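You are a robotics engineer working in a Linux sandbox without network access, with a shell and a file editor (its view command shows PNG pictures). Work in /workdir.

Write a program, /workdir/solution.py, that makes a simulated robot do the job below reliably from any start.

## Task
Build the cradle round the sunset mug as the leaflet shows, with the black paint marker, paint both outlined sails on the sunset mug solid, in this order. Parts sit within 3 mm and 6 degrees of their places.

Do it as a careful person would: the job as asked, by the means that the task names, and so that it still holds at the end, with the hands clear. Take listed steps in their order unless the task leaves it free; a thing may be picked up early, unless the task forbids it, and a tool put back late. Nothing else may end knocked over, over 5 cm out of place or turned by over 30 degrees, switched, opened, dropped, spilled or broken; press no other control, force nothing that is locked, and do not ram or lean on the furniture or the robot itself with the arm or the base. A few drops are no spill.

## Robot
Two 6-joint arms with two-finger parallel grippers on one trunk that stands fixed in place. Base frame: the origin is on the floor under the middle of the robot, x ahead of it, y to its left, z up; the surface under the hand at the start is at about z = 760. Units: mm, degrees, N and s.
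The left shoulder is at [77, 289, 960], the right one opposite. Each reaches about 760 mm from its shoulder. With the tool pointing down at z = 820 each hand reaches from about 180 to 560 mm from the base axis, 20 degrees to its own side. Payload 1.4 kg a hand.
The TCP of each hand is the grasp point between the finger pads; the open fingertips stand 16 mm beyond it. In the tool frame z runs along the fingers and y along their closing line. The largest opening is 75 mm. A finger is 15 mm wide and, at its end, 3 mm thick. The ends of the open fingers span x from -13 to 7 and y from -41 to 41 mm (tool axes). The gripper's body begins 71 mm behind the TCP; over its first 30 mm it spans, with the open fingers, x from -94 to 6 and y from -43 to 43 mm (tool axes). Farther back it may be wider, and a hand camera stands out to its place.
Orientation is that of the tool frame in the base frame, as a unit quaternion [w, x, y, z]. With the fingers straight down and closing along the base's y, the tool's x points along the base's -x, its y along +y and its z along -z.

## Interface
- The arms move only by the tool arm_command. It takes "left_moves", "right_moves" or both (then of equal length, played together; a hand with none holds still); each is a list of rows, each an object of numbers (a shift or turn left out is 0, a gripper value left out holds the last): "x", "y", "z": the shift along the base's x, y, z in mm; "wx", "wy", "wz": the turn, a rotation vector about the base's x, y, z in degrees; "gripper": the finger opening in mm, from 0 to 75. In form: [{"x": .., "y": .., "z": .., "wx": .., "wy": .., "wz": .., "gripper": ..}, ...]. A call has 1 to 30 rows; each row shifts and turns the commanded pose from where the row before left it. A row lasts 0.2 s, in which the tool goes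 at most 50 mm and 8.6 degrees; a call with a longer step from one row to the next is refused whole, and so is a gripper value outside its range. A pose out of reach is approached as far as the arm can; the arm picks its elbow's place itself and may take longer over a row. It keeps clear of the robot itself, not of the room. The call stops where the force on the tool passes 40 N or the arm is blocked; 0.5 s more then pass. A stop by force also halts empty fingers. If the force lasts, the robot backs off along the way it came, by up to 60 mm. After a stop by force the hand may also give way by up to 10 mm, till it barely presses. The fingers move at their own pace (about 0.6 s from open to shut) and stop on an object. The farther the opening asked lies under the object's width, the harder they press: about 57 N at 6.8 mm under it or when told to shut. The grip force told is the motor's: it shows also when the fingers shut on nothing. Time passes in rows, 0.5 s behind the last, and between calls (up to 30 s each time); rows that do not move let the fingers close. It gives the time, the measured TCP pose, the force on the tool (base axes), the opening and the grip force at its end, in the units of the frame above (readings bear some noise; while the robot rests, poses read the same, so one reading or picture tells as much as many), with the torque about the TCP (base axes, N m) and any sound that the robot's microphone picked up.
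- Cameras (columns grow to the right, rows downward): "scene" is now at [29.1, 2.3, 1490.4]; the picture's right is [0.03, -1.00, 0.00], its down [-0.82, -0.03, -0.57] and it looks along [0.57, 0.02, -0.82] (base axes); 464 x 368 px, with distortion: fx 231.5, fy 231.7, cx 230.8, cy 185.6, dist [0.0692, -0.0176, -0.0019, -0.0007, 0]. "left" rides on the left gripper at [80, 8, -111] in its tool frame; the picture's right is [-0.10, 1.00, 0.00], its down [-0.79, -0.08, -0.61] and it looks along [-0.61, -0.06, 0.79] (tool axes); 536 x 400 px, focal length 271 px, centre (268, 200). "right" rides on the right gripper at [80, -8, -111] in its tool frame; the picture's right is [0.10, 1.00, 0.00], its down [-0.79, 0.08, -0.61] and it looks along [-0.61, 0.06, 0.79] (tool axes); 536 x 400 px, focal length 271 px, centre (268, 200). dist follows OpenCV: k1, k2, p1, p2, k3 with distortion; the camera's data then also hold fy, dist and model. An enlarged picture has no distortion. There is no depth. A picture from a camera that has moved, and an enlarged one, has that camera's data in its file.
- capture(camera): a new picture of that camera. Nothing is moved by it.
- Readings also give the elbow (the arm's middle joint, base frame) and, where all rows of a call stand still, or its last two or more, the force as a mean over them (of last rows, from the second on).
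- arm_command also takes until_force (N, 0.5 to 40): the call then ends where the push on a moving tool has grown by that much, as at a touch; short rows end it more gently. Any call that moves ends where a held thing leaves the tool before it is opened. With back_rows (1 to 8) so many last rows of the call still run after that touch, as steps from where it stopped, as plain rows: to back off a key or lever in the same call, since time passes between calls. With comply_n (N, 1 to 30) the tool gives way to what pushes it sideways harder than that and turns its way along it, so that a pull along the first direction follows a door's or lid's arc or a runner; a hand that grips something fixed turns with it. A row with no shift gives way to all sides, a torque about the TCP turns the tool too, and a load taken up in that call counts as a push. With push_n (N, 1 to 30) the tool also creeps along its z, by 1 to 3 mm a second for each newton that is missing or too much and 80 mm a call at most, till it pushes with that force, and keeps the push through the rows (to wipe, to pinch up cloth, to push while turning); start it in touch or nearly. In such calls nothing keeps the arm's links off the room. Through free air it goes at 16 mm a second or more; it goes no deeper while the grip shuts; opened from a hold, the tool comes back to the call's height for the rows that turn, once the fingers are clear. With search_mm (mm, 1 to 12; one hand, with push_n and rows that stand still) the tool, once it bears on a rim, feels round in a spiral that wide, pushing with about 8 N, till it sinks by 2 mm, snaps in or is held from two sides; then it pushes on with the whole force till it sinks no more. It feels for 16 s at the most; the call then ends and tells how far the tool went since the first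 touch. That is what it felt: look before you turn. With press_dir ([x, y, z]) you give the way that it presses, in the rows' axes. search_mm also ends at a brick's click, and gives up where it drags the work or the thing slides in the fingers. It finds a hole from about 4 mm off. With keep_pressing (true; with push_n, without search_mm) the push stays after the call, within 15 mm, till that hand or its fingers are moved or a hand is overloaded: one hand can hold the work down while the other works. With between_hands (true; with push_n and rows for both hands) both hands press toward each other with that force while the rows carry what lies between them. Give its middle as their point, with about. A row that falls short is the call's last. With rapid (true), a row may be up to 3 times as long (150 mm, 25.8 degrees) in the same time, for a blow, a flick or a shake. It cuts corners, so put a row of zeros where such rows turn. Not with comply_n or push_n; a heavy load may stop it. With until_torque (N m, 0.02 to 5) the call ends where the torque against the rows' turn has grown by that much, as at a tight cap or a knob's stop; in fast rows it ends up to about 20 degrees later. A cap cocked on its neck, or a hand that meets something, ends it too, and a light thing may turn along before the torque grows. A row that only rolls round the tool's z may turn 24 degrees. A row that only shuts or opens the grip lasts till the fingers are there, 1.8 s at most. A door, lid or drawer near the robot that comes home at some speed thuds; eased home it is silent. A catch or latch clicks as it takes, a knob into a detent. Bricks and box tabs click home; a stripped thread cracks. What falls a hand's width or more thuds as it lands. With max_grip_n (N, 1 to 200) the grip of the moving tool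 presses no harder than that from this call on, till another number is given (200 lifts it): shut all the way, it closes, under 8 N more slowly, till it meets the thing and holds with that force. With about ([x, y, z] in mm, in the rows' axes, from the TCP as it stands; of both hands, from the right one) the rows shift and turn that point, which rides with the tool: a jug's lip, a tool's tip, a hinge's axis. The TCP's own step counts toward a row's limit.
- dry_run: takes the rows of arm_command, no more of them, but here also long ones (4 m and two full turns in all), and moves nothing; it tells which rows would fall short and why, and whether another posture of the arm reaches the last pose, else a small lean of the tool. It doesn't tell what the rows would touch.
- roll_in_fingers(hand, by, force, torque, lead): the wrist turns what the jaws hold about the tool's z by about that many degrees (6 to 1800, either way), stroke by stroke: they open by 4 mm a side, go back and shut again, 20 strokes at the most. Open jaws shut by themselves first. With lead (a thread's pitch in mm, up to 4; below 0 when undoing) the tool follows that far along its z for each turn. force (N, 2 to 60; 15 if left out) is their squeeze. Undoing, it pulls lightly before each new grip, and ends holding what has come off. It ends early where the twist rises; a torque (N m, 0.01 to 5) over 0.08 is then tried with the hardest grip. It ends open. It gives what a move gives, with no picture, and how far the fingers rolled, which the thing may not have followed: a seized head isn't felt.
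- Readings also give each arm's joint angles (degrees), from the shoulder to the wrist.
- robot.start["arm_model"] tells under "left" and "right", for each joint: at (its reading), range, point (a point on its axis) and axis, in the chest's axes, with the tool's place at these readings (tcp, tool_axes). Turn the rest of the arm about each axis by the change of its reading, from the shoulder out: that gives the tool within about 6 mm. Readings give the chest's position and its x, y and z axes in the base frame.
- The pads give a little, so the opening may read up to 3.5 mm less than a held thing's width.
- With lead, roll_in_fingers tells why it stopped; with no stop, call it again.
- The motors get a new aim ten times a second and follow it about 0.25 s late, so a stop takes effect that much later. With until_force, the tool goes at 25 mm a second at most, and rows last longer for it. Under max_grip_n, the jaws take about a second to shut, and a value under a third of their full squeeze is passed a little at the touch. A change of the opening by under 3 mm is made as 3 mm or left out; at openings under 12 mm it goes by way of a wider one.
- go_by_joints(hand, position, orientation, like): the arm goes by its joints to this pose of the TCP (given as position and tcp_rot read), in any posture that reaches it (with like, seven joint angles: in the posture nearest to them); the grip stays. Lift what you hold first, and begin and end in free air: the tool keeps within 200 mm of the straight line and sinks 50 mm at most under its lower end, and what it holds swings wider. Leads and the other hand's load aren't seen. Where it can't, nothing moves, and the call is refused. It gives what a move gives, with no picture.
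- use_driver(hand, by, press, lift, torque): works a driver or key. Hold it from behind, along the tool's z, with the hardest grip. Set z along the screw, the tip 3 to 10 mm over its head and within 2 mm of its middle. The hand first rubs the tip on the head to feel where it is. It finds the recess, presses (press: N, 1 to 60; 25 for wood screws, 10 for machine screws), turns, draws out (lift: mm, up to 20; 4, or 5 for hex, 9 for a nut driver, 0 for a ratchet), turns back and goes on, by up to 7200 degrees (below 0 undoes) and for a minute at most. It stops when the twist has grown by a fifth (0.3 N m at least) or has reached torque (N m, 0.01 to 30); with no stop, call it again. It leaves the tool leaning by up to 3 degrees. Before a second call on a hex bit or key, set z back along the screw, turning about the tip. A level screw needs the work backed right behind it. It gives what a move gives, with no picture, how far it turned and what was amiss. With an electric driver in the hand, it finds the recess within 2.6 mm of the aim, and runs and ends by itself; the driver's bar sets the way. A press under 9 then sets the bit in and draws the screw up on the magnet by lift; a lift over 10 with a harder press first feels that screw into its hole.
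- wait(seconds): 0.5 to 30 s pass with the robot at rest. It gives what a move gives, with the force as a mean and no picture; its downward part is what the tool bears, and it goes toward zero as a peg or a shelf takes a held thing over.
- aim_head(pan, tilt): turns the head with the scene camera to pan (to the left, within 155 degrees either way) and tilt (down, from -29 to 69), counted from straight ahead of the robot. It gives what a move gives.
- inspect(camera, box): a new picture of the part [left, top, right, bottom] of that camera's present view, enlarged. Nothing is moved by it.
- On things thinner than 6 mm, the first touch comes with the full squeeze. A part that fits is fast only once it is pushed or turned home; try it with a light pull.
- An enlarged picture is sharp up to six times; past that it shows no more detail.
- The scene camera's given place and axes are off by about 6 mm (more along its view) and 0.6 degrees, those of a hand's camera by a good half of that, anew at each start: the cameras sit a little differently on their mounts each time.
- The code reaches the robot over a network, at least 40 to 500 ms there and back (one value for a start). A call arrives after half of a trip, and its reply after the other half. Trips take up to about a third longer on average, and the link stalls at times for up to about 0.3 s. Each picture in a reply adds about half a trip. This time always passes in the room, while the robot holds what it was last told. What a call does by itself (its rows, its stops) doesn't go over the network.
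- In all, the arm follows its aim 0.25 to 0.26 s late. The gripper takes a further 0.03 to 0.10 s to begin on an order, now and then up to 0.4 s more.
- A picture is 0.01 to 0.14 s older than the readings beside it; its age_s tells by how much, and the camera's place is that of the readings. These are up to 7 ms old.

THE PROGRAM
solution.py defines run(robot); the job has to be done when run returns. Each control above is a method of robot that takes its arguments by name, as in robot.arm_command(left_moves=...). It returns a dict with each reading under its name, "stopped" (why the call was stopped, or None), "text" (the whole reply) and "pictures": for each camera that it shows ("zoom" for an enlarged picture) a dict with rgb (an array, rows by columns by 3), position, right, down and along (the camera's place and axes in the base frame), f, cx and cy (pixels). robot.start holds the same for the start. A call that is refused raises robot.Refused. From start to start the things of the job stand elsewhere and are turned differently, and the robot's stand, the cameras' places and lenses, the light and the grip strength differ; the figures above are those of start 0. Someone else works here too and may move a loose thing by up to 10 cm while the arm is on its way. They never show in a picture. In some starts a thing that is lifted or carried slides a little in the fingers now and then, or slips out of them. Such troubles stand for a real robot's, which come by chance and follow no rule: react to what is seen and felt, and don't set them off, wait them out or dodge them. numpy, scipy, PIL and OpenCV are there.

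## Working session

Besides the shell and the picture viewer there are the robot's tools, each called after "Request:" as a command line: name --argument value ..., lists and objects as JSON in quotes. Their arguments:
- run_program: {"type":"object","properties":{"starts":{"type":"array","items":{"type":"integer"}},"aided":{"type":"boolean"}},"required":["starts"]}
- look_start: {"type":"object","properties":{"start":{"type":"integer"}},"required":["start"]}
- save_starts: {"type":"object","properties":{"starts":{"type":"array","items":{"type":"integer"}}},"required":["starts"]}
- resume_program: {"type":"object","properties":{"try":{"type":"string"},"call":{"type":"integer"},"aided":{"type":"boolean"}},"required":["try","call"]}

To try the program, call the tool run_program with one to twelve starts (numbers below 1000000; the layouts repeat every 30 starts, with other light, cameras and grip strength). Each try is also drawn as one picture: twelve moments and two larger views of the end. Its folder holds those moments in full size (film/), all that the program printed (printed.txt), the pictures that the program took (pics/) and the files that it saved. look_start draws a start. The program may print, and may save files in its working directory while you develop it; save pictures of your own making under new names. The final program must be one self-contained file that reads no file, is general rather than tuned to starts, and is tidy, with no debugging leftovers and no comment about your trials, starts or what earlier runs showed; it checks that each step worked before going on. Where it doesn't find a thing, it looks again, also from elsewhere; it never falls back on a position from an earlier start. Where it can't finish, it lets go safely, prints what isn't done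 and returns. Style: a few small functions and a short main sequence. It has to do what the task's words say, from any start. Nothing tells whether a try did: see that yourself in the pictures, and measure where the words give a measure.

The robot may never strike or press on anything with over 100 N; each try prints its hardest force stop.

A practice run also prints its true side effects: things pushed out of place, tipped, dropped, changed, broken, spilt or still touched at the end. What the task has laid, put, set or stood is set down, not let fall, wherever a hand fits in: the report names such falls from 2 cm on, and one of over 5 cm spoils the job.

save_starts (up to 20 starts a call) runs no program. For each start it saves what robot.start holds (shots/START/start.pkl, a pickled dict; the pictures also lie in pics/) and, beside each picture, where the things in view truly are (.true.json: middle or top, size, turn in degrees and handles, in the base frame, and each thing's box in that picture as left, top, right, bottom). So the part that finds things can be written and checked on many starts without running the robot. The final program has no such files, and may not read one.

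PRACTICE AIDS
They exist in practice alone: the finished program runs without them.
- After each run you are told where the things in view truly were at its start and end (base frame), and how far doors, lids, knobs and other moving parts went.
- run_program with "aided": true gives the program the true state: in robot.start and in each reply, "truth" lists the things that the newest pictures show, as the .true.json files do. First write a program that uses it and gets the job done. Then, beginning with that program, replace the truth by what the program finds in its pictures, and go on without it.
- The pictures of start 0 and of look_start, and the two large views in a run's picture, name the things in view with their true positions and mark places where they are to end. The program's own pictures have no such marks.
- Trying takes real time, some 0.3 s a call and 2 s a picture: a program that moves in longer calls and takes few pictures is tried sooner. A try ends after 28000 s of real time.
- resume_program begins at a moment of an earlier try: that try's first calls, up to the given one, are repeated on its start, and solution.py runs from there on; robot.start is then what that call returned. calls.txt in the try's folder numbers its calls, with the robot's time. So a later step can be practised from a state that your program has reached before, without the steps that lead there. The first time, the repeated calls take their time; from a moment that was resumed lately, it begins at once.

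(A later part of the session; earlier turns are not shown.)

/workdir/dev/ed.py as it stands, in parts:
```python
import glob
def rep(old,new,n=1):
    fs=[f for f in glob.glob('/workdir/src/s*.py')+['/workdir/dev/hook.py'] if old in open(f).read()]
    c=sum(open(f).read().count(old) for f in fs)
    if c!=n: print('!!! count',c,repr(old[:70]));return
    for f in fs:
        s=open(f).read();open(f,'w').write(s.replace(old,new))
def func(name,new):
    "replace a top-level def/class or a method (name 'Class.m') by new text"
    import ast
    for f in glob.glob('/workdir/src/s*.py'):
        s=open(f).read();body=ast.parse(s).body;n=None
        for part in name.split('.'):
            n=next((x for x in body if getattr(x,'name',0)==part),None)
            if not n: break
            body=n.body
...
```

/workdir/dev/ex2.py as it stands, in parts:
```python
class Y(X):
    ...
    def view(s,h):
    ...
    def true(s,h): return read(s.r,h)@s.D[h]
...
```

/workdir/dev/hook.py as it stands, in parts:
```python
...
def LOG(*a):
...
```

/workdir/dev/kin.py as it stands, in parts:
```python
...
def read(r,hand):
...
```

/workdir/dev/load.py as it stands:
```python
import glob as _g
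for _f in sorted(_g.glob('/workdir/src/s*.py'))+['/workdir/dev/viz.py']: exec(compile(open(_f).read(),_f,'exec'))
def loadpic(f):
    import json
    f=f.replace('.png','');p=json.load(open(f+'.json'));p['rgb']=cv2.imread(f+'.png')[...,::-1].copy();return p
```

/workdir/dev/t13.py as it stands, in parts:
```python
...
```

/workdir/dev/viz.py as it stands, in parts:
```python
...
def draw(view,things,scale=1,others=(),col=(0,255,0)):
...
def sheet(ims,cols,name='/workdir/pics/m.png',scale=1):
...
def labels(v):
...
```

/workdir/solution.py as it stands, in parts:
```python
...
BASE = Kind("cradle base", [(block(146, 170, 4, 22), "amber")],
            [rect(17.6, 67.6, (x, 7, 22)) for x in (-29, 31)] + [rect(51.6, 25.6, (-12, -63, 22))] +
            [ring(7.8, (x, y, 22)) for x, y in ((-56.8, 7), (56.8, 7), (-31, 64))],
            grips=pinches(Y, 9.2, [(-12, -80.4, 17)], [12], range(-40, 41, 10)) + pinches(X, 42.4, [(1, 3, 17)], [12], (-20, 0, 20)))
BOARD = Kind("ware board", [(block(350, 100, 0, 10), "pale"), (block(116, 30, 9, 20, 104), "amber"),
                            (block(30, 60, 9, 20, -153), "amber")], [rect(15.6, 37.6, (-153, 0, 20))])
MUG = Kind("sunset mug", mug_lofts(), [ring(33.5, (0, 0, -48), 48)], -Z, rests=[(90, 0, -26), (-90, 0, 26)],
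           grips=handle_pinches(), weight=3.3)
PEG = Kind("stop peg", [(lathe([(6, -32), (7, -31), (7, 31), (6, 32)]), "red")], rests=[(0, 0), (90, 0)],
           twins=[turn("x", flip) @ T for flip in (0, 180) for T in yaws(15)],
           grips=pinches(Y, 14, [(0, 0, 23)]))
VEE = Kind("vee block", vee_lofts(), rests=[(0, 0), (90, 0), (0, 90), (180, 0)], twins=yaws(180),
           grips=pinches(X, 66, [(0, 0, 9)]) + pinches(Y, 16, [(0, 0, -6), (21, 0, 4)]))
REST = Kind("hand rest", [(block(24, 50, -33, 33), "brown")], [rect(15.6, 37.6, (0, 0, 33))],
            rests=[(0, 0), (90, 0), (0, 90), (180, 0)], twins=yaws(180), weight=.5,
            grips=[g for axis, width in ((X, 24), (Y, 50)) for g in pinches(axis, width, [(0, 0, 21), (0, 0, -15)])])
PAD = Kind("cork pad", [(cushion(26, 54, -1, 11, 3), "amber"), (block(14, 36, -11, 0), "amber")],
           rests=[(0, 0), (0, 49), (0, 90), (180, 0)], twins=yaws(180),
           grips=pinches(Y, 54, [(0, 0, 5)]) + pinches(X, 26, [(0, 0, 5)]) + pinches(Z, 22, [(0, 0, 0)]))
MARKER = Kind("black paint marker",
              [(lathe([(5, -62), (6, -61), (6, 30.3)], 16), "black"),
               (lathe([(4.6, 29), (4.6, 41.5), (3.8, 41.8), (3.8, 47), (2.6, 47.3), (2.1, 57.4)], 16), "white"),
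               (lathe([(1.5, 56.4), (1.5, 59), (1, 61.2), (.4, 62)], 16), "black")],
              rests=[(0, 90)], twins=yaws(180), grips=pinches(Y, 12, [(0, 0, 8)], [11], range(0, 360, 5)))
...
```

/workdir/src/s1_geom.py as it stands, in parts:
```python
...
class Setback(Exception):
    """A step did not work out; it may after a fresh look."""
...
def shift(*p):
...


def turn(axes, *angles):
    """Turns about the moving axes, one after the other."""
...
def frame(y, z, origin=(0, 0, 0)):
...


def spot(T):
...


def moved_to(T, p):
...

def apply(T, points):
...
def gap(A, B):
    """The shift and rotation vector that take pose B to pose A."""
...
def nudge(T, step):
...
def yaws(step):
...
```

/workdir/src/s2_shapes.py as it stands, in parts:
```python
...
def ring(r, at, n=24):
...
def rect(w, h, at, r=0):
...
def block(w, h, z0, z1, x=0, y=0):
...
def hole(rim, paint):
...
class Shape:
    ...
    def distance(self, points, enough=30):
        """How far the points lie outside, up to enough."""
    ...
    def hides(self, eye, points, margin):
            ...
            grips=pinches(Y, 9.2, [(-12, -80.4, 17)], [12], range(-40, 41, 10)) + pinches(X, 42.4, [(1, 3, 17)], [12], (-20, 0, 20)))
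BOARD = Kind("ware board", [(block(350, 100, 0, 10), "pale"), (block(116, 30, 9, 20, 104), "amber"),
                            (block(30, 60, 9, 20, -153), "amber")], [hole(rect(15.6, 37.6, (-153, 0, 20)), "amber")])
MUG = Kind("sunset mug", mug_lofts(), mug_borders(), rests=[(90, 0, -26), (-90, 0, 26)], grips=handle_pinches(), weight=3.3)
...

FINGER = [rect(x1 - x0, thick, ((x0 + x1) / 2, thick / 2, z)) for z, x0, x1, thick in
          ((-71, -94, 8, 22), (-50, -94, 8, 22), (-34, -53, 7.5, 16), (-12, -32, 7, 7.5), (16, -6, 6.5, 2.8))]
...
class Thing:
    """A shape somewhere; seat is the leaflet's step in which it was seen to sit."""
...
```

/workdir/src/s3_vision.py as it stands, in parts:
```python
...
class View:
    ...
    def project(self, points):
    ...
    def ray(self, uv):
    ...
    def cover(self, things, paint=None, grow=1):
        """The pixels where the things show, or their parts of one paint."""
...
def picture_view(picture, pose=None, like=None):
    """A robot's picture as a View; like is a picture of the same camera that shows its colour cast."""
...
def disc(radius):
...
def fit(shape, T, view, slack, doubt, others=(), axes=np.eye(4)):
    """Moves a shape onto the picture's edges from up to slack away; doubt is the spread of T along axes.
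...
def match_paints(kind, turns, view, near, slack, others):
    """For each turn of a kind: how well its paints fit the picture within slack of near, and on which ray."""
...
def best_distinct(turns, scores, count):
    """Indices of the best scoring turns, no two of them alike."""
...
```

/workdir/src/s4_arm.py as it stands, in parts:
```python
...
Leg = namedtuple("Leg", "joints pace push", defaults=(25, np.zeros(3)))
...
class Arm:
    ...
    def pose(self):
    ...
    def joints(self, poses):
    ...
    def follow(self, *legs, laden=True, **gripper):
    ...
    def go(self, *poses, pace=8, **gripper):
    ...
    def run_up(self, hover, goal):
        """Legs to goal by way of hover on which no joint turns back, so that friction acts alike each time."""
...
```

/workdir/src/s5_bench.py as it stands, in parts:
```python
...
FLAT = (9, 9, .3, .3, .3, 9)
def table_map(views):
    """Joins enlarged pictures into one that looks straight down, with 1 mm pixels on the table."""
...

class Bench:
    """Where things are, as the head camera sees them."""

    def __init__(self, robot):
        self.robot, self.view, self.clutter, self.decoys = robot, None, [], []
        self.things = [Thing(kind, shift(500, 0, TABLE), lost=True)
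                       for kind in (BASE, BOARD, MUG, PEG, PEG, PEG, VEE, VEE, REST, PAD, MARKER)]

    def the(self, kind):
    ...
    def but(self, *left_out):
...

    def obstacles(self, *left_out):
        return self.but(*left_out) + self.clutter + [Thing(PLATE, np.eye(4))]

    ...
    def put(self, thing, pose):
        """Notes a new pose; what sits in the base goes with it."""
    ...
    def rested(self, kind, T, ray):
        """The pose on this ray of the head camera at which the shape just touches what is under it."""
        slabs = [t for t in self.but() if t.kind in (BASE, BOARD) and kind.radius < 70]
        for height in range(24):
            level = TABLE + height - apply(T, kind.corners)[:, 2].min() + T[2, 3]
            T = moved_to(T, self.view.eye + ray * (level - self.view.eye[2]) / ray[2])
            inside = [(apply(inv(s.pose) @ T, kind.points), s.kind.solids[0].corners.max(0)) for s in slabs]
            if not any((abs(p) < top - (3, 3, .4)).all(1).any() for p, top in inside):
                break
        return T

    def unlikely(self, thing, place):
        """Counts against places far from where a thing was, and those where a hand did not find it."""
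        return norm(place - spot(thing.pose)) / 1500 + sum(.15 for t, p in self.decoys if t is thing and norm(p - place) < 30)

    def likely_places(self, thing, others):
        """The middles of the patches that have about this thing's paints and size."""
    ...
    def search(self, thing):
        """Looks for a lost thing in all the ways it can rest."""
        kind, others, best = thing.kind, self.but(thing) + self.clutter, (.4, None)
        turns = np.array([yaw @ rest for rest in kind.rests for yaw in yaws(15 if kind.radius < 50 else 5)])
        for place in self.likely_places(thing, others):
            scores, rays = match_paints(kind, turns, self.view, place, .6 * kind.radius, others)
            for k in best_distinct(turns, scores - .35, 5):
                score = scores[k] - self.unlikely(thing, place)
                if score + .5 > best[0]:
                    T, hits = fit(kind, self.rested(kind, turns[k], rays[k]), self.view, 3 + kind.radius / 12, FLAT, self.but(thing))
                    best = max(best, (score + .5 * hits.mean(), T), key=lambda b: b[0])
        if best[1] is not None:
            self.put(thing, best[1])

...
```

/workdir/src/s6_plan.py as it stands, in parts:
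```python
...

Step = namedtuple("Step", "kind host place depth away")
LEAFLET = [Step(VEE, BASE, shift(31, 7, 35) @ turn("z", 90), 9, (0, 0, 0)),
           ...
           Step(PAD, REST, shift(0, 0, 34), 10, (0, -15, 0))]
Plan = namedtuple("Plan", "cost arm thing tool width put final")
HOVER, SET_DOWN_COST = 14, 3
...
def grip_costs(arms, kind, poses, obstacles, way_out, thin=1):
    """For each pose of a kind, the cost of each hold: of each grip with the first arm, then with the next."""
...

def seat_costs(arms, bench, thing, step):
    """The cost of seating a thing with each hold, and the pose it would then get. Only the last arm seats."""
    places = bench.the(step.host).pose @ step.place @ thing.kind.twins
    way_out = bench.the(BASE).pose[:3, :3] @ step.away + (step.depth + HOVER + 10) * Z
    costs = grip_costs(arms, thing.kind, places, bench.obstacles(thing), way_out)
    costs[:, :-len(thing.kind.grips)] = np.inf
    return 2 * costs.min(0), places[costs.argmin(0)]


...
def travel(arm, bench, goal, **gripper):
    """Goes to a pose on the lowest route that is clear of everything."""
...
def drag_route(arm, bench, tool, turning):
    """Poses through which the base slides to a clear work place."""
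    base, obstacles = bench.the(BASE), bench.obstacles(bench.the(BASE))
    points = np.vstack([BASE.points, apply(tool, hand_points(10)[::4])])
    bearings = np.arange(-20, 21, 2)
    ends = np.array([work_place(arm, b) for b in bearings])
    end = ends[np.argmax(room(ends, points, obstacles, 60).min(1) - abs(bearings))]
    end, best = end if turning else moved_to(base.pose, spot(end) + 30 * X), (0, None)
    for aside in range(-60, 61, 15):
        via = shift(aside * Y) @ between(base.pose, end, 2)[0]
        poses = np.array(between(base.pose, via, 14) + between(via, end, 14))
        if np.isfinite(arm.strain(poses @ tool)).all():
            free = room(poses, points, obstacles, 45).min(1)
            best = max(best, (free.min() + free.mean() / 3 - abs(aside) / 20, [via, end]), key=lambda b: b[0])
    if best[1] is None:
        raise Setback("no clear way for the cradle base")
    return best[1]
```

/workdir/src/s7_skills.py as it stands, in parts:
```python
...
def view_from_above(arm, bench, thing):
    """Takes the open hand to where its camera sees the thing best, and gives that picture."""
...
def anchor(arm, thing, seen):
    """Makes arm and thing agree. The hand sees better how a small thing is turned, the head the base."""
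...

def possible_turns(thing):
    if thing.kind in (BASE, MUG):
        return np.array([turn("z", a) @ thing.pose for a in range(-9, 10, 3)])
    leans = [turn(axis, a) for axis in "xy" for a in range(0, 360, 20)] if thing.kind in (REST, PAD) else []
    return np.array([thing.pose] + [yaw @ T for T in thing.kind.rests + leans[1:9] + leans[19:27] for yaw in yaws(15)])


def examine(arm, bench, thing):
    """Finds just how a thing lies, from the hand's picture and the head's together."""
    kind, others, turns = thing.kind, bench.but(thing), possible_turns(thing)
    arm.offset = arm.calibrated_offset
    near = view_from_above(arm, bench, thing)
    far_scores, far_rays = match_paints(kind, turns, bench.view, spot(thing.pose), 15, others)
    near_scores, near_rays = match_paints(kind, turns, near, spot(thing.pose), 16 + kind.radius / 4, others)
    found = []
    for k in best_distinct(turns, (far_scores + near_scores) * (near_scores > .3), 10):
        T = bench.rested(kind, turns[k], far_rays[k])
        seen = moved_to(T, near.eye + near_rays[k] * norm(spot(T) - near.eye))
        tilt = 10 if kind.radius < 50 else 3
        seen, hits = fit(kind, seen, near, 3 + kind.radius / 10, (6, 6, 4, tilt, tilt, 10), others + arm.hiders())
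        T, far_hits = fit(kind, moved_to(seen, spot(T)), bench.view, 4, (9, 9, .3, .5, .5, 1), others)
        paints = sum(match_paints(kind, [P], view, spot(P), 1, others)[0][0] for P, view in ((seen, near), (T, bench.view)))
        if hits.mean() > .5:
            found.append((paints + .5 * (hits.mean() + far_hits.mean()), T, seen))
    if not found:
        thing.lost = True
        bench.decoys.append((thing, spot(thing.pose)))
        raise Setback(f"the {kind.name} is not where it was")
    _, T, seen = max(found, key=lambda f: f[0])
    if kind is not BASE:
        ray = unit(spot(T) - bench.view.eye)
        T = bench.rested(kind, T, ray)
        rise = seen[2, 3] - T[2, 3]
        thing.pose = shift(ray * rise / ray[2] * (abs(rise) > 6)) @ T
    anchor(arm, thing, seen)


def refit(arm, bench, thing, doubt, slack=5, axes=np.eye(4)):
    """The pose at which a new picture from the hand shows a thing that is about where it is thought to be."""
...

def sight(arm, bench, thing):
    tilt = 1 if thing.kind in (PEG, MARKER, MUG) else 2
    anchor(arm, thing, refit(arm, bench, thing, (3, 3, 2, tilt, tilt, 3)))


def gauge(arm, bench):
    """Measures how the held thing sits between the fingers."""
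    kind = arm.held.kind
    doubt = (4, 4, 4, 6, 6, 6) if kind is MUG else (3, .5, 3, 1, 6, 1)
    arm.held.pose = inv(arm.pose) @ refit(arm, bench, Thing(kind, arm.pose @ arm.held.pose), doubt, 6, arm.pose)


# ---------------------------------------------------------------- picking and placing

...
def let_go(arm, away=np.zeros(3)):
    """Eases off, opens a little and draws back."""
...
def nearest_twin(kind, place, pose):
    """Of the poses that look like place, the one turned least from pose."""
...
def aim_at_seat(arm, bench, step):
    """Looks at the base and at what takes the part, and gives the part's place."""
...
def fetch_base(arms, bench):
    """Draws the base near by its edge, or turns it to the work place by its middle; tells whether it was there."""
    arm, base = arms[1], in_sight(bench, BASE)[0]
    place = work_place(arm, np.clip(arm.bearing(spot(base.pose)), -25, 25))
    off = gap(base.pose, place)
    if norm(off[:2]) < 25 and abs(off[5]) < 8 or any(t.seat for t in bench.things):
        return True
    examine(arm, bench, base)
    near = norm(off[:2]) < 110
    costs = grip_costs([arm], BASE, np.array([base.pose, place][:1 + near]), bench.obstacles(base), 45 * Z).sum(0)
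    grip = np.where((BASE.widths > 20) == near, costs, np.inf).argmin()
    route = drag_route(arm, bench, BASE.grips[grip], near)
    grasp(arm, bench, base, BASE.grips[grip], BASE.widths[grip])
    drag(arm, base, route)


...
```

View /workdir/pics/m.png

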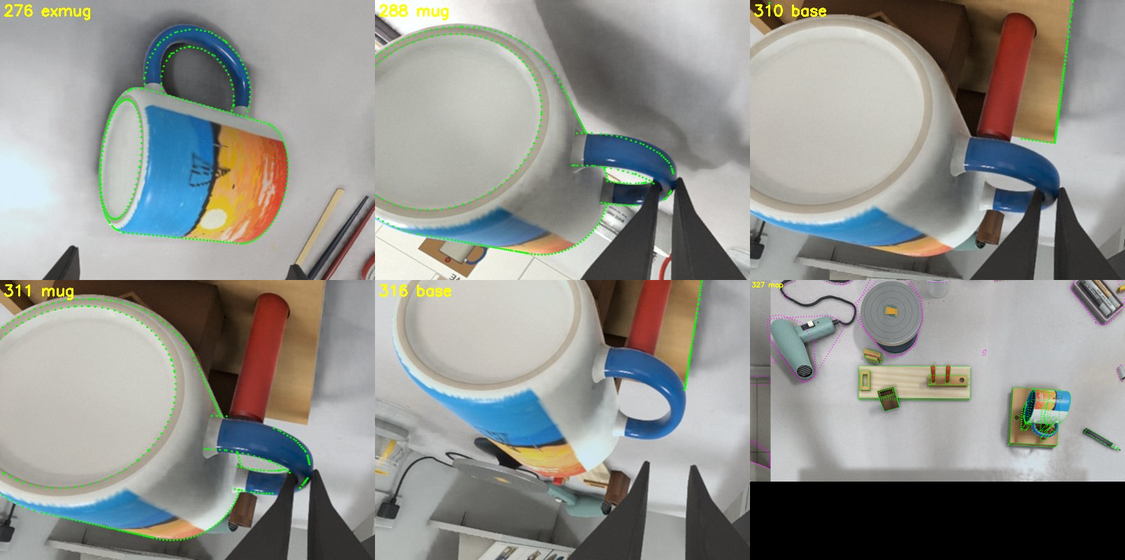

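```bash
cd /workdir/dev && python3 - <<'E'
from ed import *
# leaflet moves to the shapes' end, with a tolerance for each step
s=open('/workdir/src/s6_plan.py').read()
a=s.index('Step = namedtuple');b=s.index('Plan = namedtuple')
open('/workdir/src/s6_plan.py','w').write(s[:a]+s[b:])
rep('''FINGER = [rect(''','''# Each part's place on its host, how deep it sinks in, the side to come from and how far off it may end.
Step = namedtuple("Step", "kind host place depth away play", defaults=[2.4])
LEAFLET = [Step(VEE, BASE, shift(31, 7, 35) @ turn("z", 90), 9, (0, 0, 0)),
           Step(VEE, BASE, shift(-29, 7, 35) @ turn("z", 90), 9, (0, 0, 0)),
           Step(PEG, BASE, shift(-31, 64, 45), 9, (0, 10, 0)),
           Step(MUG, BASE, frame(Z, X, (0, 7, 84)), 0, (0, 0, 25), 1.2),
           Step(PEG, BASE, shift(56.8, 7, 45), 9, (25, 0, 0)),
           Step(PEG, BASE, shift(-56.8, 7, 45), 9, (-25, 0, 0)),
           Step(REST, BASE, shift(-12, -63, 46) @ turn("z", 90), 9, (0, -15, 0)),
           Step(PAD, REST, shift(0, 0, 34), 10, (0, -15, 0))]

FINGER = [rect(''')
rep('''    def obstacles(self, *left_out):''','''    def seats(self, kind):
        return [self.the(step.host).pose @ step.place for step in LEAFLET if step.kind is kind]

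    def obstacles(self, *left_out):''')
rep('''        slabs = [t for t in self.but() if t.kind in (BASE, BOARD) and kind.radius < 70]
''','''        for place in self.seats(kind):
            there = moved_to(T, self.view.eye + ray * (place[2, 3] - self.view.eye[2]) / ray[2])
            if norm(spot(there) - spot(place)) < 14 and norm(abs(T[2, :3]) - abs(place[2, :3])) < .25:
                return there
        slabs = [t for t in self.but() if t.kind in (BASE, BOARD) and kind.radius < 70]
''')
rep('''for yaw in yaws(15 if kind.radius < 50 else 5)])''','''for yaw in yaws(15 if kind.radius < 50 else 5)] + self.seats(kind))''')
rep('(abs(rise) > 6)','(rise > 8)')
func('seat_costs','''
def blindness(cameras, mark, things):
    """For each pose of a hand's camera, whether it fails to see the mark."""
    q = np.einsum("nij,ni->nj", cameras[:, :3, :3], mark - spot(cameras))
    blind = (abs(q[:, :2]) > q[:, 2:] * (.95, .7)).any(1)
    for thing in things:
        blind |= thing.kind.hides(apply(inv(thing.pose), mark), apply(inv(thing.pose), spot(cameras)), 0)
    return blind


def seat_costs(arms, bench, thing, step):
    """The cost of seating a thing with each hold, and the pose it would then get. Only the last arm seats."""
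    kind, base = thing.kind, bench.the(BASE)
    places = bench.the(step.host).pose @ step.place @ kind.twins
    costs = grip_costs(arms[-1:], kind, places, bench.obstacles(thing), base.pose[:3, :3] @ step.away + (step.depth + HOVER + 10) * Z)
    possible, others = np.isfinite(costs), bench.but(thing, base)
    cameras = (places[:, None] @ kind.grips)[possible] @ arms[-1].camera
    costs[possible] += blindness(cameras, spot(places[0]), others)
    for mark in apply(base.pose, np.vstack([rect(146, 170, 22 * Z), ring(80, 22 * Z, 4)])):
        costs[possible] += .25 * blindness(cameras, mark, others + [Thing(kind, places[0])])
    costs = np.pad(costs, ((0, 0), (len(kind.grips), 0)), constant_values=np.inf)
    return 2 * costs.min(0), places[costs.argmin(0)]
''')
func('sight','''
def sight(arm, bench, thing):
    tilt, yaw = (.6, 1) if thing.kind is BASE else (1, 3) if thing.kind in (PEG, MARKER, MUG) else (2, 3)
    anchor(arm, thing, refit(arm, bench, thing, (3, 3, 2, tilt, tilt, yaw)))
''')
func('gauge','''
def gauge(arm, bench):
    """Measures how the held thing sits between the fingers, unless something hides it."""
    held = Thing(arm.held.kind, arm.pose @ arm.held.pose)
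    if not blindness((arm.pose @ arm.camera)[None], spot(held.pose), bench.but())[0]:
        doubt = (4, 4, 4, 6, 6, 6) if held.kind is MUG else (3, .5, 3, 1, 6, 1)
        arm.held.pose = inv(arm.pose) @ refit(arm, bench, held, doubt, 6, arm.pose)
''')
func('insert','''
def insert(arm, bench, step, away):
    """Lands the held part lightly, sees how far off it is and tries again, till it sinks into its seat."""
    trim, depth = np.zeros(6), step.depth
    place = aim_at_seat(arm, bench, step)
    gauge(arm, bench)
    for attempt in range(16):
        place = nearest_twin(step.kind, place, arm.pose @ arm.held.pose)
        asked, held = shift(ring(.15 * attempt, 0, 16)[7 * attempt % 16] * (attempt > 3)) @ place, arm.held.pose
        over = shift((depth + 1) * Z) @ nudge(asked, trim) @ inv(held)
        landing = arm.joints(shift(-4 * Z) @ over)
        arm.follow(*arm.run_up(shift(away / 4 + (HOVER - 4) * Z) @ over, over), Leg(landing, 3), Leg(landing, 3, -1.5 * Z))
        trim -= .8 * gap(arm.pose @ held, asked).clip(-4, 4) * (1, 1, 0, 0, 0, 1)
        seen = aim_at_seat(arm, bench, step)
        gauge(arm, bench)
        off = gap(arm.pose @ arm.held.pose, nearest_twin(step.kind, seen, place))
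        #D LOG('  insert', attempt, 'off', off, 'trim', trim)
        if off[2] < depth - 3.5 if depth else abs(off[:3] @ place[:3, 2]) < .5 + .2 * attempt:
            return arm.follow(Leg(arm.joints(shift(-(max(off[2], 0) + 1) * Z) @ arm.pose), 2, -3 * Z))
        place = seen
    raise Setback(f"the {step.kind.name} does not go into its seat")
''')
func('seat','''
def check_seat(arm, bench, thing, step):
    """Looks at how a part sits."""
    thing.seat = None
    view_from_above(arm, bench, thing)
    place = aim_at_seat(arm, bench, step)
    thing.pose = place = nearest_twin(thing.kind, place, thing.pose)
    thing.pose = refit(arm, bench, thing, (2, 2, 1, 3, 3, 3))
    off = gap(thing.pose, nearest_twin(thing.kind, place, thing.pose))
    #D LOG('  sits', off)
    if abs(off[:3] @ bench.the(BASE).pose[:3, 0]) > step.play or norm(off[:3]) > 2.8 or norm(off[3:]) > 5:
        raise Setback(f"the {thing.kind.name} does not sit right")
    thing.seat = step


def seat(arm, bench, thing, step, place):
    """Puts the held part into its seat and lets go."""
    away, arm.offset = bench.the(BASE).pose[:3, :3] @ step.away, arm.calibrated_offset
    travel(arm, bench, shift(away + (step.depth + HOVER + 4) * Z) @ place @ inv(arm.held.pose))
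    insert(arm, bench, step, away)
    thing.pose, thing.lost = arm.pose @ arm.held.pose, False
    let_go(arm, away * (1, 1, 0))
    check_seat(arm, bench, thing, step)
''')
rep('''            best = max(best, (free.min() + free.mean() / 3 - abs(aside) / 20, [via, end]), key=lambda b: b[0])''','''            stroke = poses[abs(norm(spot(poses) - spot(base.pose), axis=1) - 70).argmin()]
            best = max(best, (free.min() + free.mean() / 3 - abs(aside) / 20, [via, end] if turning else [stroke]), key=lambda b: b[0])''')
rep('"""Poses through which the base slides to a clear work place."""','"""Poses through which the base turns into a clear work place, or the end of one stroke toward it."""')
rep('near = norm(off[:2]) < 110','near = norm(off[:2]) < 130')
E
cat t17.py; ls cache | head -30
```

```text
exec(open('load.py').read())
import sys
class R: pass
def setup(s):
    r=R();r.start=pickle.load(open(f'../shots/{s}/start.pkl','rb'))
    arms=[Arm(r,side) for side in SIDE];b=Bench(None)
    P,C=pickle.load(open(f'cache/bench{s}.pkl','rb'))
    for t,p in zip(b.things,P): t.pose,t.lost=p,False
    for c in C:
        lo=c[c[:,2]<TABLE+1];lo=lo[ConvexHull(lo[:,:2]).vertices]
        b.clutter.append(Thing(Shape([([lo,lo+(c[:,2].max()-TABLE)*Z],'any')]),np.eye(4)))
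    return arms,b
def desc(p):
    T=p.thing.pose@p.tool;U=p.put@p.tool
    return f"{p.thing.kind.name[:8]:8} {p.arm.side[0]} c={p.cost:.1f} w={p.width} fin={int(p.final)} pick {spot(T).round()} tilt {np.degrees(np.arccos(-T[2,2])):.0f} q6 {p.arm.joints(T)[5]:.0f} -> {spot(U).round()} tilt {np.degrees(np.arccos(-U[2,2])):.0f} q6 {p.arm.joints(U)[5]:.0f}"
if __name__=='__main__':
  for s in map(int,sys.argv[1:]):
    arms,b=setup(s);print('start',s);t0=time.time()
    nib = inv(MARKER.grips)[:, :3, 2]
    costs = np.where((nib[:, 0] > 0) & (nib[:, 2] > .4), 20 * abs(nib[:, 2] - .5), np.inf)
    p=plan_move(arms[1:],b,b.the(MARKER),costs,MARKER.grips,direct=False);print(' ',desc(p),round(time.time()-t0));p.thing.pose=p.put
    base=b.the(BASE);c=grip_costs(arms[1:], BASE, base.pose[None], b.obstacles(base), 45 * Z)[0]
    try: route=drag_route(arms[1],b,BASE.grips[c.argmin()])
    except Setback as e: print(e,c.min());continue
    print('  drag',c.min().round(1),[gap(T,np.eye(4))[[0,1,5]].round() for T in route],round(time.time()-t0));base.pose=route[-1]
    for step in LEAFLET:
        for k in range(4):
            t0=time.time()
            plans=[plan_move(arms,b,t,*seat_costs(arms,b,t,step),by_table=False) for t in in_sight(b,step.kind)]
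            t=min(plans,key=lambda p:p.cost).thing;p=plan_move(arms,b,t,*seat_costs(arms,b,t,step));print(' ',desc(p),round(time.time()-t0))
            if not np.isfinite(p.cost): p.thing.pose=b.the(step.host).pose@step.place;p.thing.seat=step;break
            p.thing.pose=p.put
            if p.final: p.thing.seat=step;break
bench0.pkl
bench1.pkl
bench2.pkl
bench20.pkl
bench23.pkl
bench29.pkl
bench3.pkl
bench4.pkl
bench5.pkl
bench6.pkl
bench7.pkl
bench9.pkl
```

```bash
cd /workdir/dev && sed -i 's/BASE.grips\[c.argmin()\])/BASE.grips[c.argmin()],False)/; s/base.pose=route\[-1\]/base.pose=work_place(arms[1],0)/' t17.py && python3 t13.py 0 1 2 3 4 5 6 7 9 20 23 29 >/dev/null && cp /tmp/bench*.pkl cache/ && python3 t17.py 0 9
```

```text
start 0
  black pa r c=5.1 w=12 fin=0 pick [ 457. -214.  777.] tilt 15 q6 -41 -> [ 327. -504.  777.] tilt 15 q6 82 0
  drag 0.8 [array([ 509., -394.,   -1.])] 0
  vee bloc r c=1.5 w=16 fin=1 pick [409.  77. 806.] tilt 10 q6 -42 -> [ 360. -269.  808.] tilt 10 q6 6 0
  vee bloc r c=3.3 w=66 fin=1 pick [458. 101. 807.] tilt 31 q6 43 -> [ 383. -332.  808.] tilt 30 q6 -105 0
  stop peg r c=0.4 w=14 fin=1 pick [439. -67. 830.] tilt 1 q6 72 -> [ 326. -331.  833.] tilt 0 q6 20 4
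  sunset m r c=7.0 w=9 fin=1 pick [ 577. -116.  774.] tilt 41 q6 12 -> [ 303. -305.  854.] tilt 30 q6 -98 0
  stop peg r c=8.2 w=14 fin=1 pick [441. -28. 836.] tilt 29 q6 79 -> [ 383. -237.  839.] tilt 30 q6 -57 5
  stop peg r c=8.1 w=14 fin=1 pick [449.  17. 836.] tilt 30 q6 85 -> [ 383. -363.  839.] tilt 30 q6 57 3
  hand res r c=4.0 w=50 fin=1 pick [392.  11. 833.] tilt 0 q6 22 -> [ 453. -312.  836.] tilt 0 q6 -2 0
  cork pad l c=7.8 w=54 fin=0 pick [362. 266. 784.] tilt 19 q6 11 -> [294.   2. 784.] tilt 30 q6 -62 1
  cork pad r c=3.9 w=26 fin=1 pick [290.   0. 785.] tilt 0 q6 -62 -> [ 453. -312.  854.] tilt 0 q6 -85 0
start 9
  black pa r c=4.8 w=12 fin=0 pick [ 435. -143.  777.] tilt 0 q6 -47 -> [ 326. -527.  777.] tilt 0 q6 73 0
  drag 0.7 [array([ 508., -309.,    1.])] 0
  vee bloc l c=3.5 w=16 fin=0 pick [420. 187. 801.] tilt 0 q6 65 -> [290.  21. 791.] tilt 0 q6 35 1
  vee bloc r c=0.4 w=66 fin=1 pick [290.   0. 796.] tilt 0 q6 48 -> [ 383. -269.  809.] tilt 0 q6 88 0
  vee bloc l c=3.6 w=16 fin=0 pick [472. 188. 801.] tilt 0 q6 68 -> [290.  21. 791.] tilt 0 q6 35 1
  vee bloc r c=0.5 w=66 fin=1 pick [290.   0. 796.] tilt 0 q6 48 -> [ 383. -329.  809.] tilt 0 q6 -87 0
  stop peg r c=0.6 w=14 fin=1 pick [449.   3. 830.] tilt 10 q6 22 -> [ 325. -331.  833.] tilt 10 q6 8 3
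  sunset m r c=7.7 w=9 fin=1 pick [572. -49. 774.] tilt 45 q6 17 -> [ 303. -306.  853.] tilt 35 q6 -103 0
  stop peg r c=8.4 w=14 fin=1 pick [444.  49. 836.] tilt 30 q6 -95 -> [ 383. -237.  839.] tilt 30 q6 -57 6
  stop peg r c=8.4 w=14 fin=1 pick [450.  83. 836.] tilt 30 q6 105 -> [ 383. -363.  839.] tilt 30 q6 57 4
  hand res l c=6.3 w=50 fin=0 pick [369. 254. 819.] tilt 1 q6 -34 -> [290.   0. 819.] tilt 0 q6 -48 1
  hand res r c=3.2 w=50 fin=1 pick [290.   0. 819.] tilt 0 q6 48 -> [ 453. -312.  832.] tilt 0 q6 -2 0
  cork pad r c=5.6 w=26 fin=1 pick [446.  37. 791.] tilt 10 q6 -49 -> [ 453. -313.  850.] tilt 10 q6 -90 0
```

```bash
cd /workdir/dev && python3 -c "
import json;d=json.load(open('../shots/9/pics/000_scene.true.json'));print(str(d)[:900])"; cat t18.py
```

```text
{'time_s': 0.0, 'things': [{'name': 'vee block', 'centre': [426.0, 159.0, 792.0], 'size': [66.0, 16.0, 44.0], 'yaw': -89.0, 'tilt': 0, 'foot_top_z': [770.0, 814.0], 'box': [177, 191, 197, 200]}, {'name': 'vee block', 'centre': [478.0, 160.0, 792.0], 'size': [66.0, 16.0, 44.0], 'yaw': -89.0, 'tilt': 0, 'foot_top_z': [770.0, 814.0], 'box': [179, 180, 197, 189]}, {'name': 'stop peg', 'centre': [454.0, 82.0, 802.0], 'size': [14.0, 14.0, 64.0], 'yaw': -89.0, 'tilt': 0, 'foot_top_z': [770.0, 834.0], 'box': [204, 183, 209, 193]}, {'name': 'stop peg', 'centre': [454.0, 38.0, 802.0], 'size': [14.0, 14.0, 64.0], 'yaw': -89.0, 'tilt': 0, 'foot_top_z': [770.0, 834.0], 'box': [215, 182, 219, 193]}, {'name': 'stop peg', 'centre': [455.0, -6.0, 802.0], 'size': [14.0, 14.0, 64.0], 'yaw': -89.0, 'tilt': 0, 'foot_top_z': [770.0, 834.0], 'box': [226, 182, 230, 192]}, {'name': 'hand rest', 'centre': [374.0,
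exec(open('t17.py').read().split("if __name__")[0])
arms,b=setup(1);b.clutter=[]
for d,yaw in eval(sys.argv[1]):
    for t in b.things: t.lost=True;t.seat=None
    base=b.the(BASE);base.lost=False;base.pose=shift(60+d,-300,TABLE)@turn('z',yaw);o=f'{d} {yaw}:'
    for step in LEAFLET:
        t=next(t for t in b.things if t.kind is step.kind and t.lost)
        c,P=seat_costs(arms[1:],b,t,step);k=c.argmin();U=P[k]@t.kind.grips[k]
        o+=f" | {c[k]:.1f} n{np.isfinite(c).sum()} w{t.kind.widths[k]} t{np.degrees(np.arccos(-U[2,2])):.0f} q{arms[1].joints(U)[5]:.0f}"
        t.pose=b.the(step.host).pose@step.place;t.lost=False
    print(o)
```

```bash
cd /workdir/dev && cat > t24.py <<'E'
# survey results (/tmp/bench*.pkl from t13) against truth, after a similarity correction
exec(open('load.py').read())
import sys,json
for s in map(int,sys.argv[1:]):
    P,_=pickle.load(open(f'/tmp/bench{s}.pkl','rb'));b=Bench(None)
    tr={}
    for f in _g.glob(f'../shots/{s}/pics/000_*.true.json'):
        for t in json.load(open(f))['things']: tr[(t['name'],tuple(t.get('centre',())))]=t
    A,B,N=[],[],[]
    for t,p in zip(b.things,P):
        c=apply(p,(t.kind.low+t.kind.high)/2) if t.kind is not MUG else apply(p,(21,0,0))
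        cand=[v for (n,_),v in tr.items() if t.kind.name in n]
        if not cand: continue
        v=min(cand,key=lambda v:norm(c-v['centre']));A.append(c);B.append(v['centre']);N.append((t.kind.name.split()[-1],v['tilt'],round(np.degrees(np.arccos(abs(p[2,2]))))))
    A,B=np.array(A),np.array(B);w=np.ones(len(A));M=np.c_[A[:,:2],np.ones(len(A))]
    for _ in range(20):
        C=np.linalg.lstsq(M*w[:,None],B[:,:2]*w[:,None],rcond=None)[0];r=np.c_[M@C-B[:,:2],A[:,2]-B[:,2]];w=1/(1+norm(r[:,:2],axis=1))
    print(s,[(n,e.round().astype(int).tolist()) for n,e in zip(N,r) if norm(e)>3.5])
E
python3 t24.py 0 1 2 3 4 5 6 7 9 20 23 29
```

```text
0 [(('peg', 0, 0), [9, 1, 0]), (('marker', 90, 90), [1, 4, 0])]
1 [(('base', 0, 1), [2, -3, -2]), (('marker', 90, 90), [2, 3, 0])]
2 [(('base', 0, 1), [4, -3, -2])]
3 [(('base', 0, 0), [3, -1, -2]), (('rest', 30, 90), [19, 12, -24]), (('marker', 90, 90), [2, 3, 0])]
4 [(('base', 0, 0), [3, -1, -2]), (('marker', 90, 90), [1, 5, 0])]
5 [(('peg', 0, 0), [5, 1, 0]), (('peg', 0, 0), [9, 0, 0])]
6 [(('marker', 90, 90), [1, 4, 0])]
7 [(('rest', 18, 0), [3, -2, 3]), (('marker', 90, 90), [4, 4, 0])]
9 [(('base', 0, 1), [3, -1, -2]), (('pad', 0, 0), [2, -266, 0]), (('marker', 90, 90), [2, 4, 0])]
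20 [(('base', 0, 1), [2, -4, -2])]
23 [(('marker', 90, 90), [1, 5, 0])]
29 [(('marker', 90, 90), [2, 4, 0])]
```

```bash
cd /workdir/dev && cat > t25.py <<'E'
exec(open('load.py').read())
import sys
ims=[]
for s in map(int,sys.argv[1:]):
    L=pickle.load(open(f'../runs/018_start{s}/log.pkl','rb'));b=Bench(None);v=table_map([picture_view(p) for c,p,r in L[1:7]])
    P,_=pickle.load(open(f'/tmp/bench{s}.pkl','rb'))
    for t,p in zip(b.things,P): t.pose,t.lost=p,False
    u=v.project(spot(b.the(BOARD).pose)).astype(int)
    crop=lambda im,k:im[(u[1]-90)*k:(u[1]+70)*k,(u[0]-200)*k:(u[0]+200)*k]
    ims+=[crop(draw(v,b.things,2,b.things),2),cv2.resize(crop(labels(v),1),None,fx=2,fy=2)]
    for t in (b.the(PAD),b.the(BASE)):
        m=cv2.erode(v.cover([t]),disc(4))>0;print(s,t.kind.name,[np.percentile(x[m],[20,50,80]).round(2) for x in v.tones])
sheet(ims,2)
E
python3 t25.py 0 5 9 20
```

```text
0 cork pad [array([59.41, 59.93, 60.38]), array([0.43, 0.44, 0.46]), array([-0.05, -0.01,  0.02])]
0 cradle base [array([57.56, 58.88, 59.63]), array([0.36, 0.38, 0.43]), array([-0.22, -0.  ,  0.06])]
5 cork pad [array([55.66, 58.3 , 59.12]), array([0.44, 0.5 , 0.52]), array([-0.28, -0.11, -0.04])]
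5 cradle base [array([57.46, 58.98, 59.92]), array([0.39, 0.41, 0.46]), array([-0.39, -0.1 , -0.04])]
9 cork pad [array([37.22, 56.21, 58.72]), array([0.42, 0.48, 0.61]), array([-0.32, -0.24, -0.1 ])]
9 cradle base [array([58.02, 59.54, 60.5 ]), array([0.36, 0.38, 0.43]), array([-0.24, -0.02,  0.04])]
20 cork pad [array([59.59, 60.39, 60.87]), array([0.44, 0.46, 0.47]), array([-0.02,  0.03,  0.06])]
20 cradle base [array([57.19, 58.39, 59.08]), array([0.37, 0.4 , 0.45]), array([-0.28, -0.01,  0.07])]
```

View /workdir/pics/m.png

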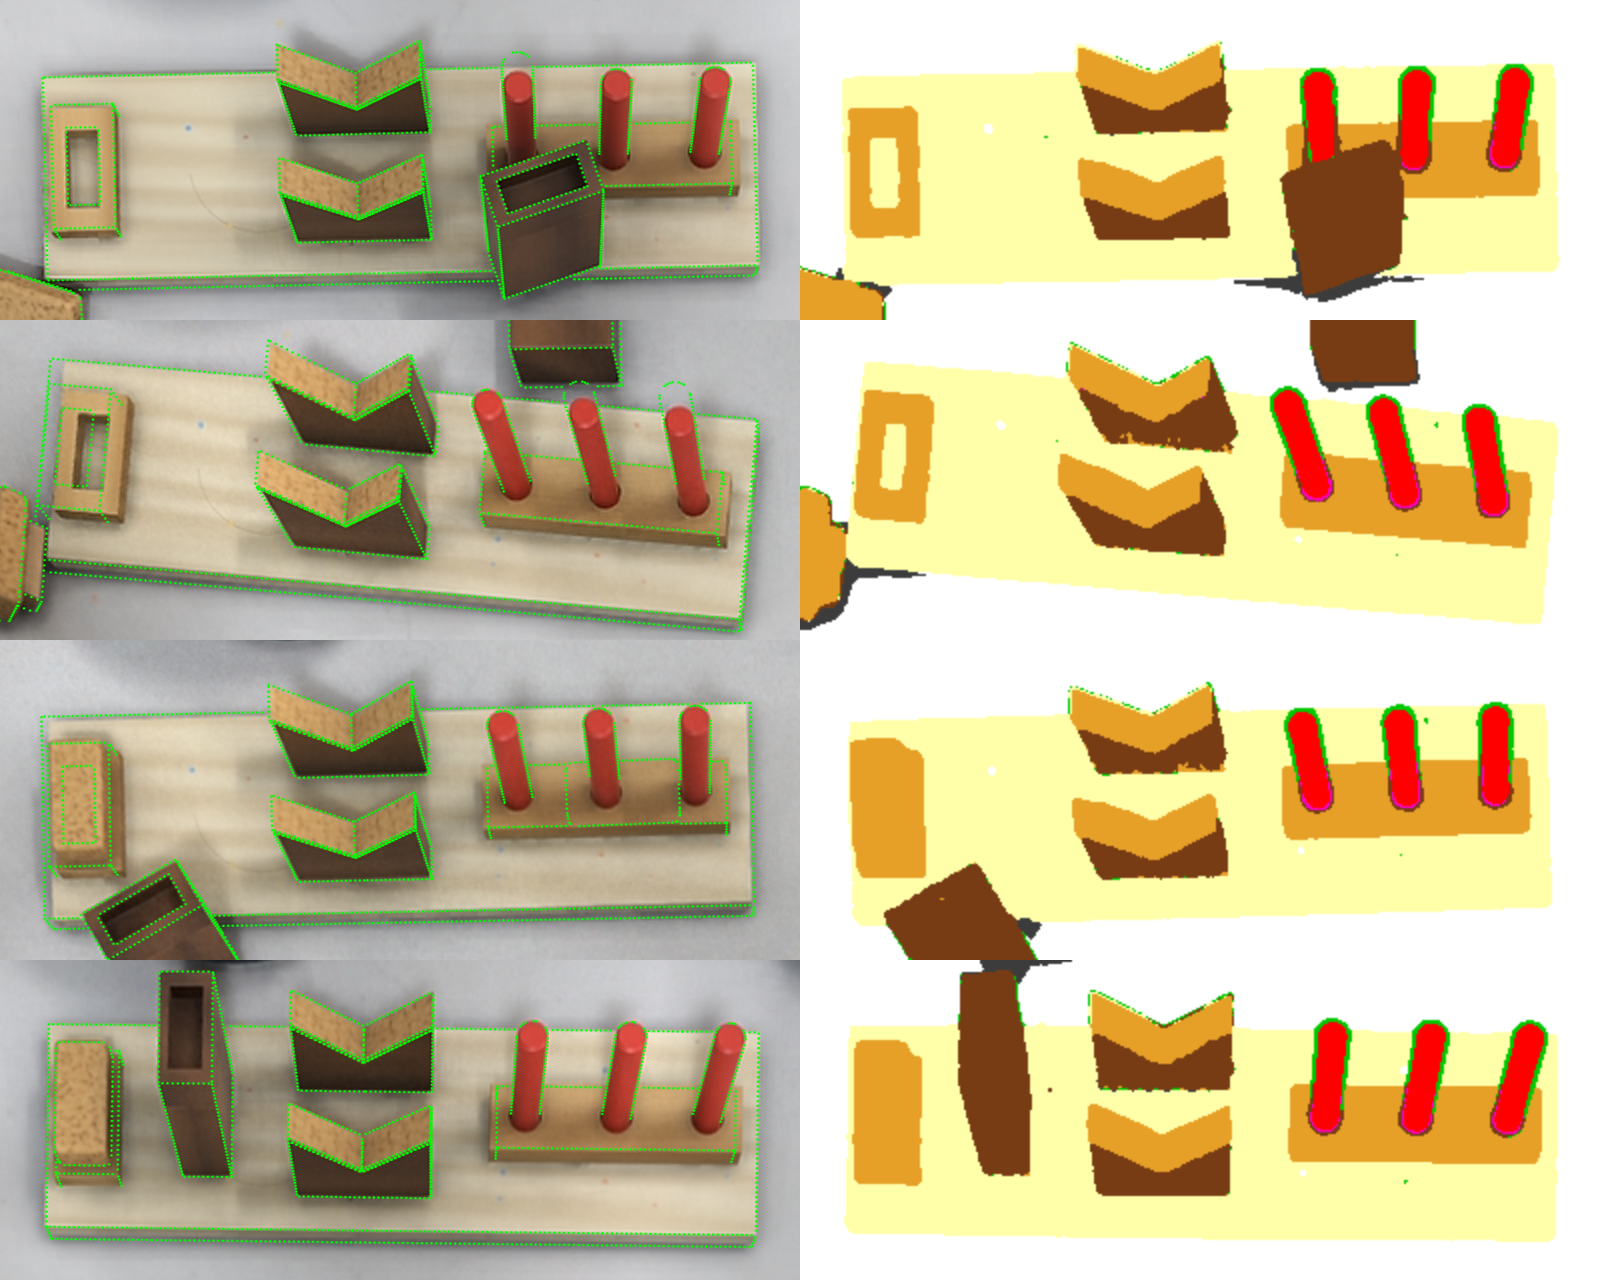

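```bash
cd /workdir/dev && python3 - <<'E'
from ed import *
func('possible_turns','')
rep('''class Bench:''','''def possible_turns(kind):
    """The ways a kind can rest, or lean on something."""
    leans = [turn(axis, a) for axis in "xy" for a in range(20, 180, 20)] if kind in (REST, PAD) else []
    return [yaw @ T for T in kind.rests + leans for yaw in yaws(15 if kind.radius < 50 else 5)]


class Bench:''')
rep('''    kind, others, turns = thing.kind, bench.but(thing), possible_turns(thing)
''','''    kind, others = thing.kind, bench.but(thing)
    turns = np.array([turn("z", a) @ thing.pose for a in range(-9, 10, 3)] + possible_turns(kind) * (kind not in (BASE, MUG)))
''')
rep('''        T, far_hits = fit(kind, moved_to(seen, spot(T)), bench.view, 4, (9, 9, .3, .5, .5, 1), others)''',
'''        T, far_score = bench.settle(thing, moved_to(seen, spot(T)), (9, 9, .3, .5, .5, 1))''')
rep('(hits.mean() + far_hits.mean())','(hits.mean() + far_score)')
func('Bench.search','''
    def settle(self, thing, T, doubt=FLAT):
        """Fits a thing near this pose; the score is the share of its edges found, less if it cuts into another."""
        kind, others = thing.kind, self.but(thing)
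        T, hits = max((fit(kind, T, self.view, slack + kind.radius / 12, doubt, others) for slack in (3, 9)), key=lambda f: f[1].mean())
        cuts = any(kind.distance(apply(inv(T) @ t.pose, t.kind.points)).min() < -4 for t in others if t.kind.radius < 50)
        return T, hits.mean() - .4 * cuts

    def search(self, thing):
        """Looks for a lost thing in all the ways it can rest."""
        kind, others, best = thing.kind, self.but(thing) + self.clutter, (.4, None)
        turns = np.array(possible_turns(kind) + self.seats(kind))
        for place in self.likely_places(thing, others):
            scores, rays = match_paints(kind, turns, self.view, place, .6 * kind.radius, others)
            scores -= .04 * (abs(turns[:, 2, :3]).max(1) < .99)
            for k in best_distinct(turns, scores - .31, 7):
                score = scores[k] - self.unlikely(thing, place)
                if score + .5 > best[0]:
                    T, edges = self.settle(thing, self.rested(kind, turns[k], rays[k]))
                    best = max(best, (score + .5 * edges, T), key=lambda b: b[0])
        if best[1] is not None:
            self.put(thing, best[1])
''')
rep('''        return norm(place - spot(thing.pose)) / 1500 + sum(''','''        apart = max(0, norm(place - spot(thing.pose)) - (0 if self.clutter else 250))
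        return apart / 1500 + sum(''')
rep('''[(block(350, 100, 0, 10), "pale"), (block(116, 30, 9, 20, 104), "amber"),
                            (block(30, 60, 9, 20, -153), "amber")], [hole(rect(15.6, 37.6, (-153, 0, 20)), "amber")])''',
'''[(block(350, 100, 0, 10), "pale"), (block(120, 30, 9, 20, 105), "amber"),
                            (block(31, 60, 9, 20, -153), "amber")])''')
E
(python3 t13.py 0 1 2 3 4 5 | cut -c1-12 & python3 t13.py 6 7 9 20 23 29 | cut -c1-12; wait) | tr '\n' ' '; python3 t24.py 0 1 2 3 4 5 6 7 9 20 23 29
```

```text
0 9.2 18 [0. 1 9.6 13 [0. 2 10.3 18 [0 3 10.0 19 [0 4 11.1 13 [0 5 11.4 24 [0 6 10.3 20 [0 7 10.5 16 [0 9 10.2 13 [0 20 10.4 17 [ 23 10.9 14 [ 29 11.4 15 [ 0 [(('marker', 90, 90), [1, 4, 0])]
1 [(('base', 0, 1), [2, -3, -2]), (('marker', 90, 90), [2, 3, 0])]
2 [(('base', 0, 1), [3, -3, -2])]
3 [(('marker', 90, 90), [1, 4, 0])]
4 [(('base', 0, 0), [3, -1, -2]), (('marker', 90, 90), [1, 5, 0])]
5 [(('rest', 90, 80), [-3, -1, 5]), (('marker', 90, 90), [4, 3, 0])]
6 [(('marker', 90, 90), [0, 5, 0])]
7 [(('marker', 90, 90), [4, 4, 0])]
9 [(('base', 0, 1), [3, -1, -2]), (('pad', 0, 60), [-14, -289, 17]), (('marker', 90, 90), [2, 4, 0])]
20 [(('base', 0, 1), [1, -4, -2])]
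23 [(('rest', 90, 80), [-2, 0, 6]), (('marker', 90, 90), [1, 4, 0])]
29 [(('marker', 90, 90), [1, 4, 0])]
```

```bash
cd /workdir/dev && cat > t26.py <<'E'
exec(open('load.py').read())
import sys
s=int(sys.argv[1])
L=pickle.load(open(f'../runs/018_start{s}/log.pkl','rb'));b=Bench(None);b.view=v=table_map([picture_view(p) for c,p,r in L[1:7]])
P,_=pickle.load(open(f'/tmp/bench{s}.pkl','rb'))
for t,p in zip(b.things,P): t.pose,t.lost=p,False
t=b.the(eval(sys.argv[2]));t.pose=shift(500,0,760);t.lost=True;kind=t.kind;others=b.but(t);turns=np.array(possible_turns(kind))
for place in b.likely_places(t,others):
    scores, rays = match_paints(kind, turns, v, place, .6 * kind.radius, others)
    print(place)
    for k in best_distinct(turns, scores - .31-.04 * (abs(turns[:, 2, :3]).max(1) < .99), 4):
        T,e=b.settle(t,b.rested(kind,turns[k],rays[k]));print('   ',k//24,round(scores[k],2),round(e,2),spot(T))
E
python3 t26.py 9 PAD
```

```text
[ 516.51 -230.94  780.  ]
    0 0.5 0.27 [ 541.47 -231.51  790.  ]
    0 0.5 0.23 [ 527.03 -230.41  789.98]
    0 0.5 0.24 [ 526.87 -229.32  789.99]
    0 0.5 0.46 [ 529.4  -217.64  789.99]
[ 617.64 -230.94  780.  ]
    0 0.5 0.42 [ 615.63 -231.46  789.  ]
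    0 0.5 0.17 [ 594.81 -231.56  789.  ]
    0 0.5 0.14 [ 598.61 -230.3   789.  ]
    0 0.5 0.47 [ 601.54 -217.54  789.01]
[442.61 298.04 780.  ]
    3 0.51 0.72 [448.34 303.43 781.  ]
    3 0.51 0.67 [448.49 303.42 781.01]
    0 0.51 0.56 [438.45 291.65 781.  ]
    0 0.51 0.67 [438.3  291.66 780.99]
[442.61  68.55 780.  ]
    9 0.5 0.72 [435.65  73.03 797.83]
    9 0.47 0.62 [432.05  63.54 797.82]
    6 0.47 0.78 [432.19  65.49 792.82]
    6 0.45 0.4 [434.68  67.82 792.82]
[446.5   21.88 780.  ]
    9 0.5 0.78 [431.32  15.09 797.82]
    6 0.48 0.64 [439.87  21.98 792.83]
    0 0.4 0.27 [446.37  37.61 781.04]
    0 0.4 0.22 [446.43  36.17 781.04]
[ 644.87 -118.15  780.  ]
```

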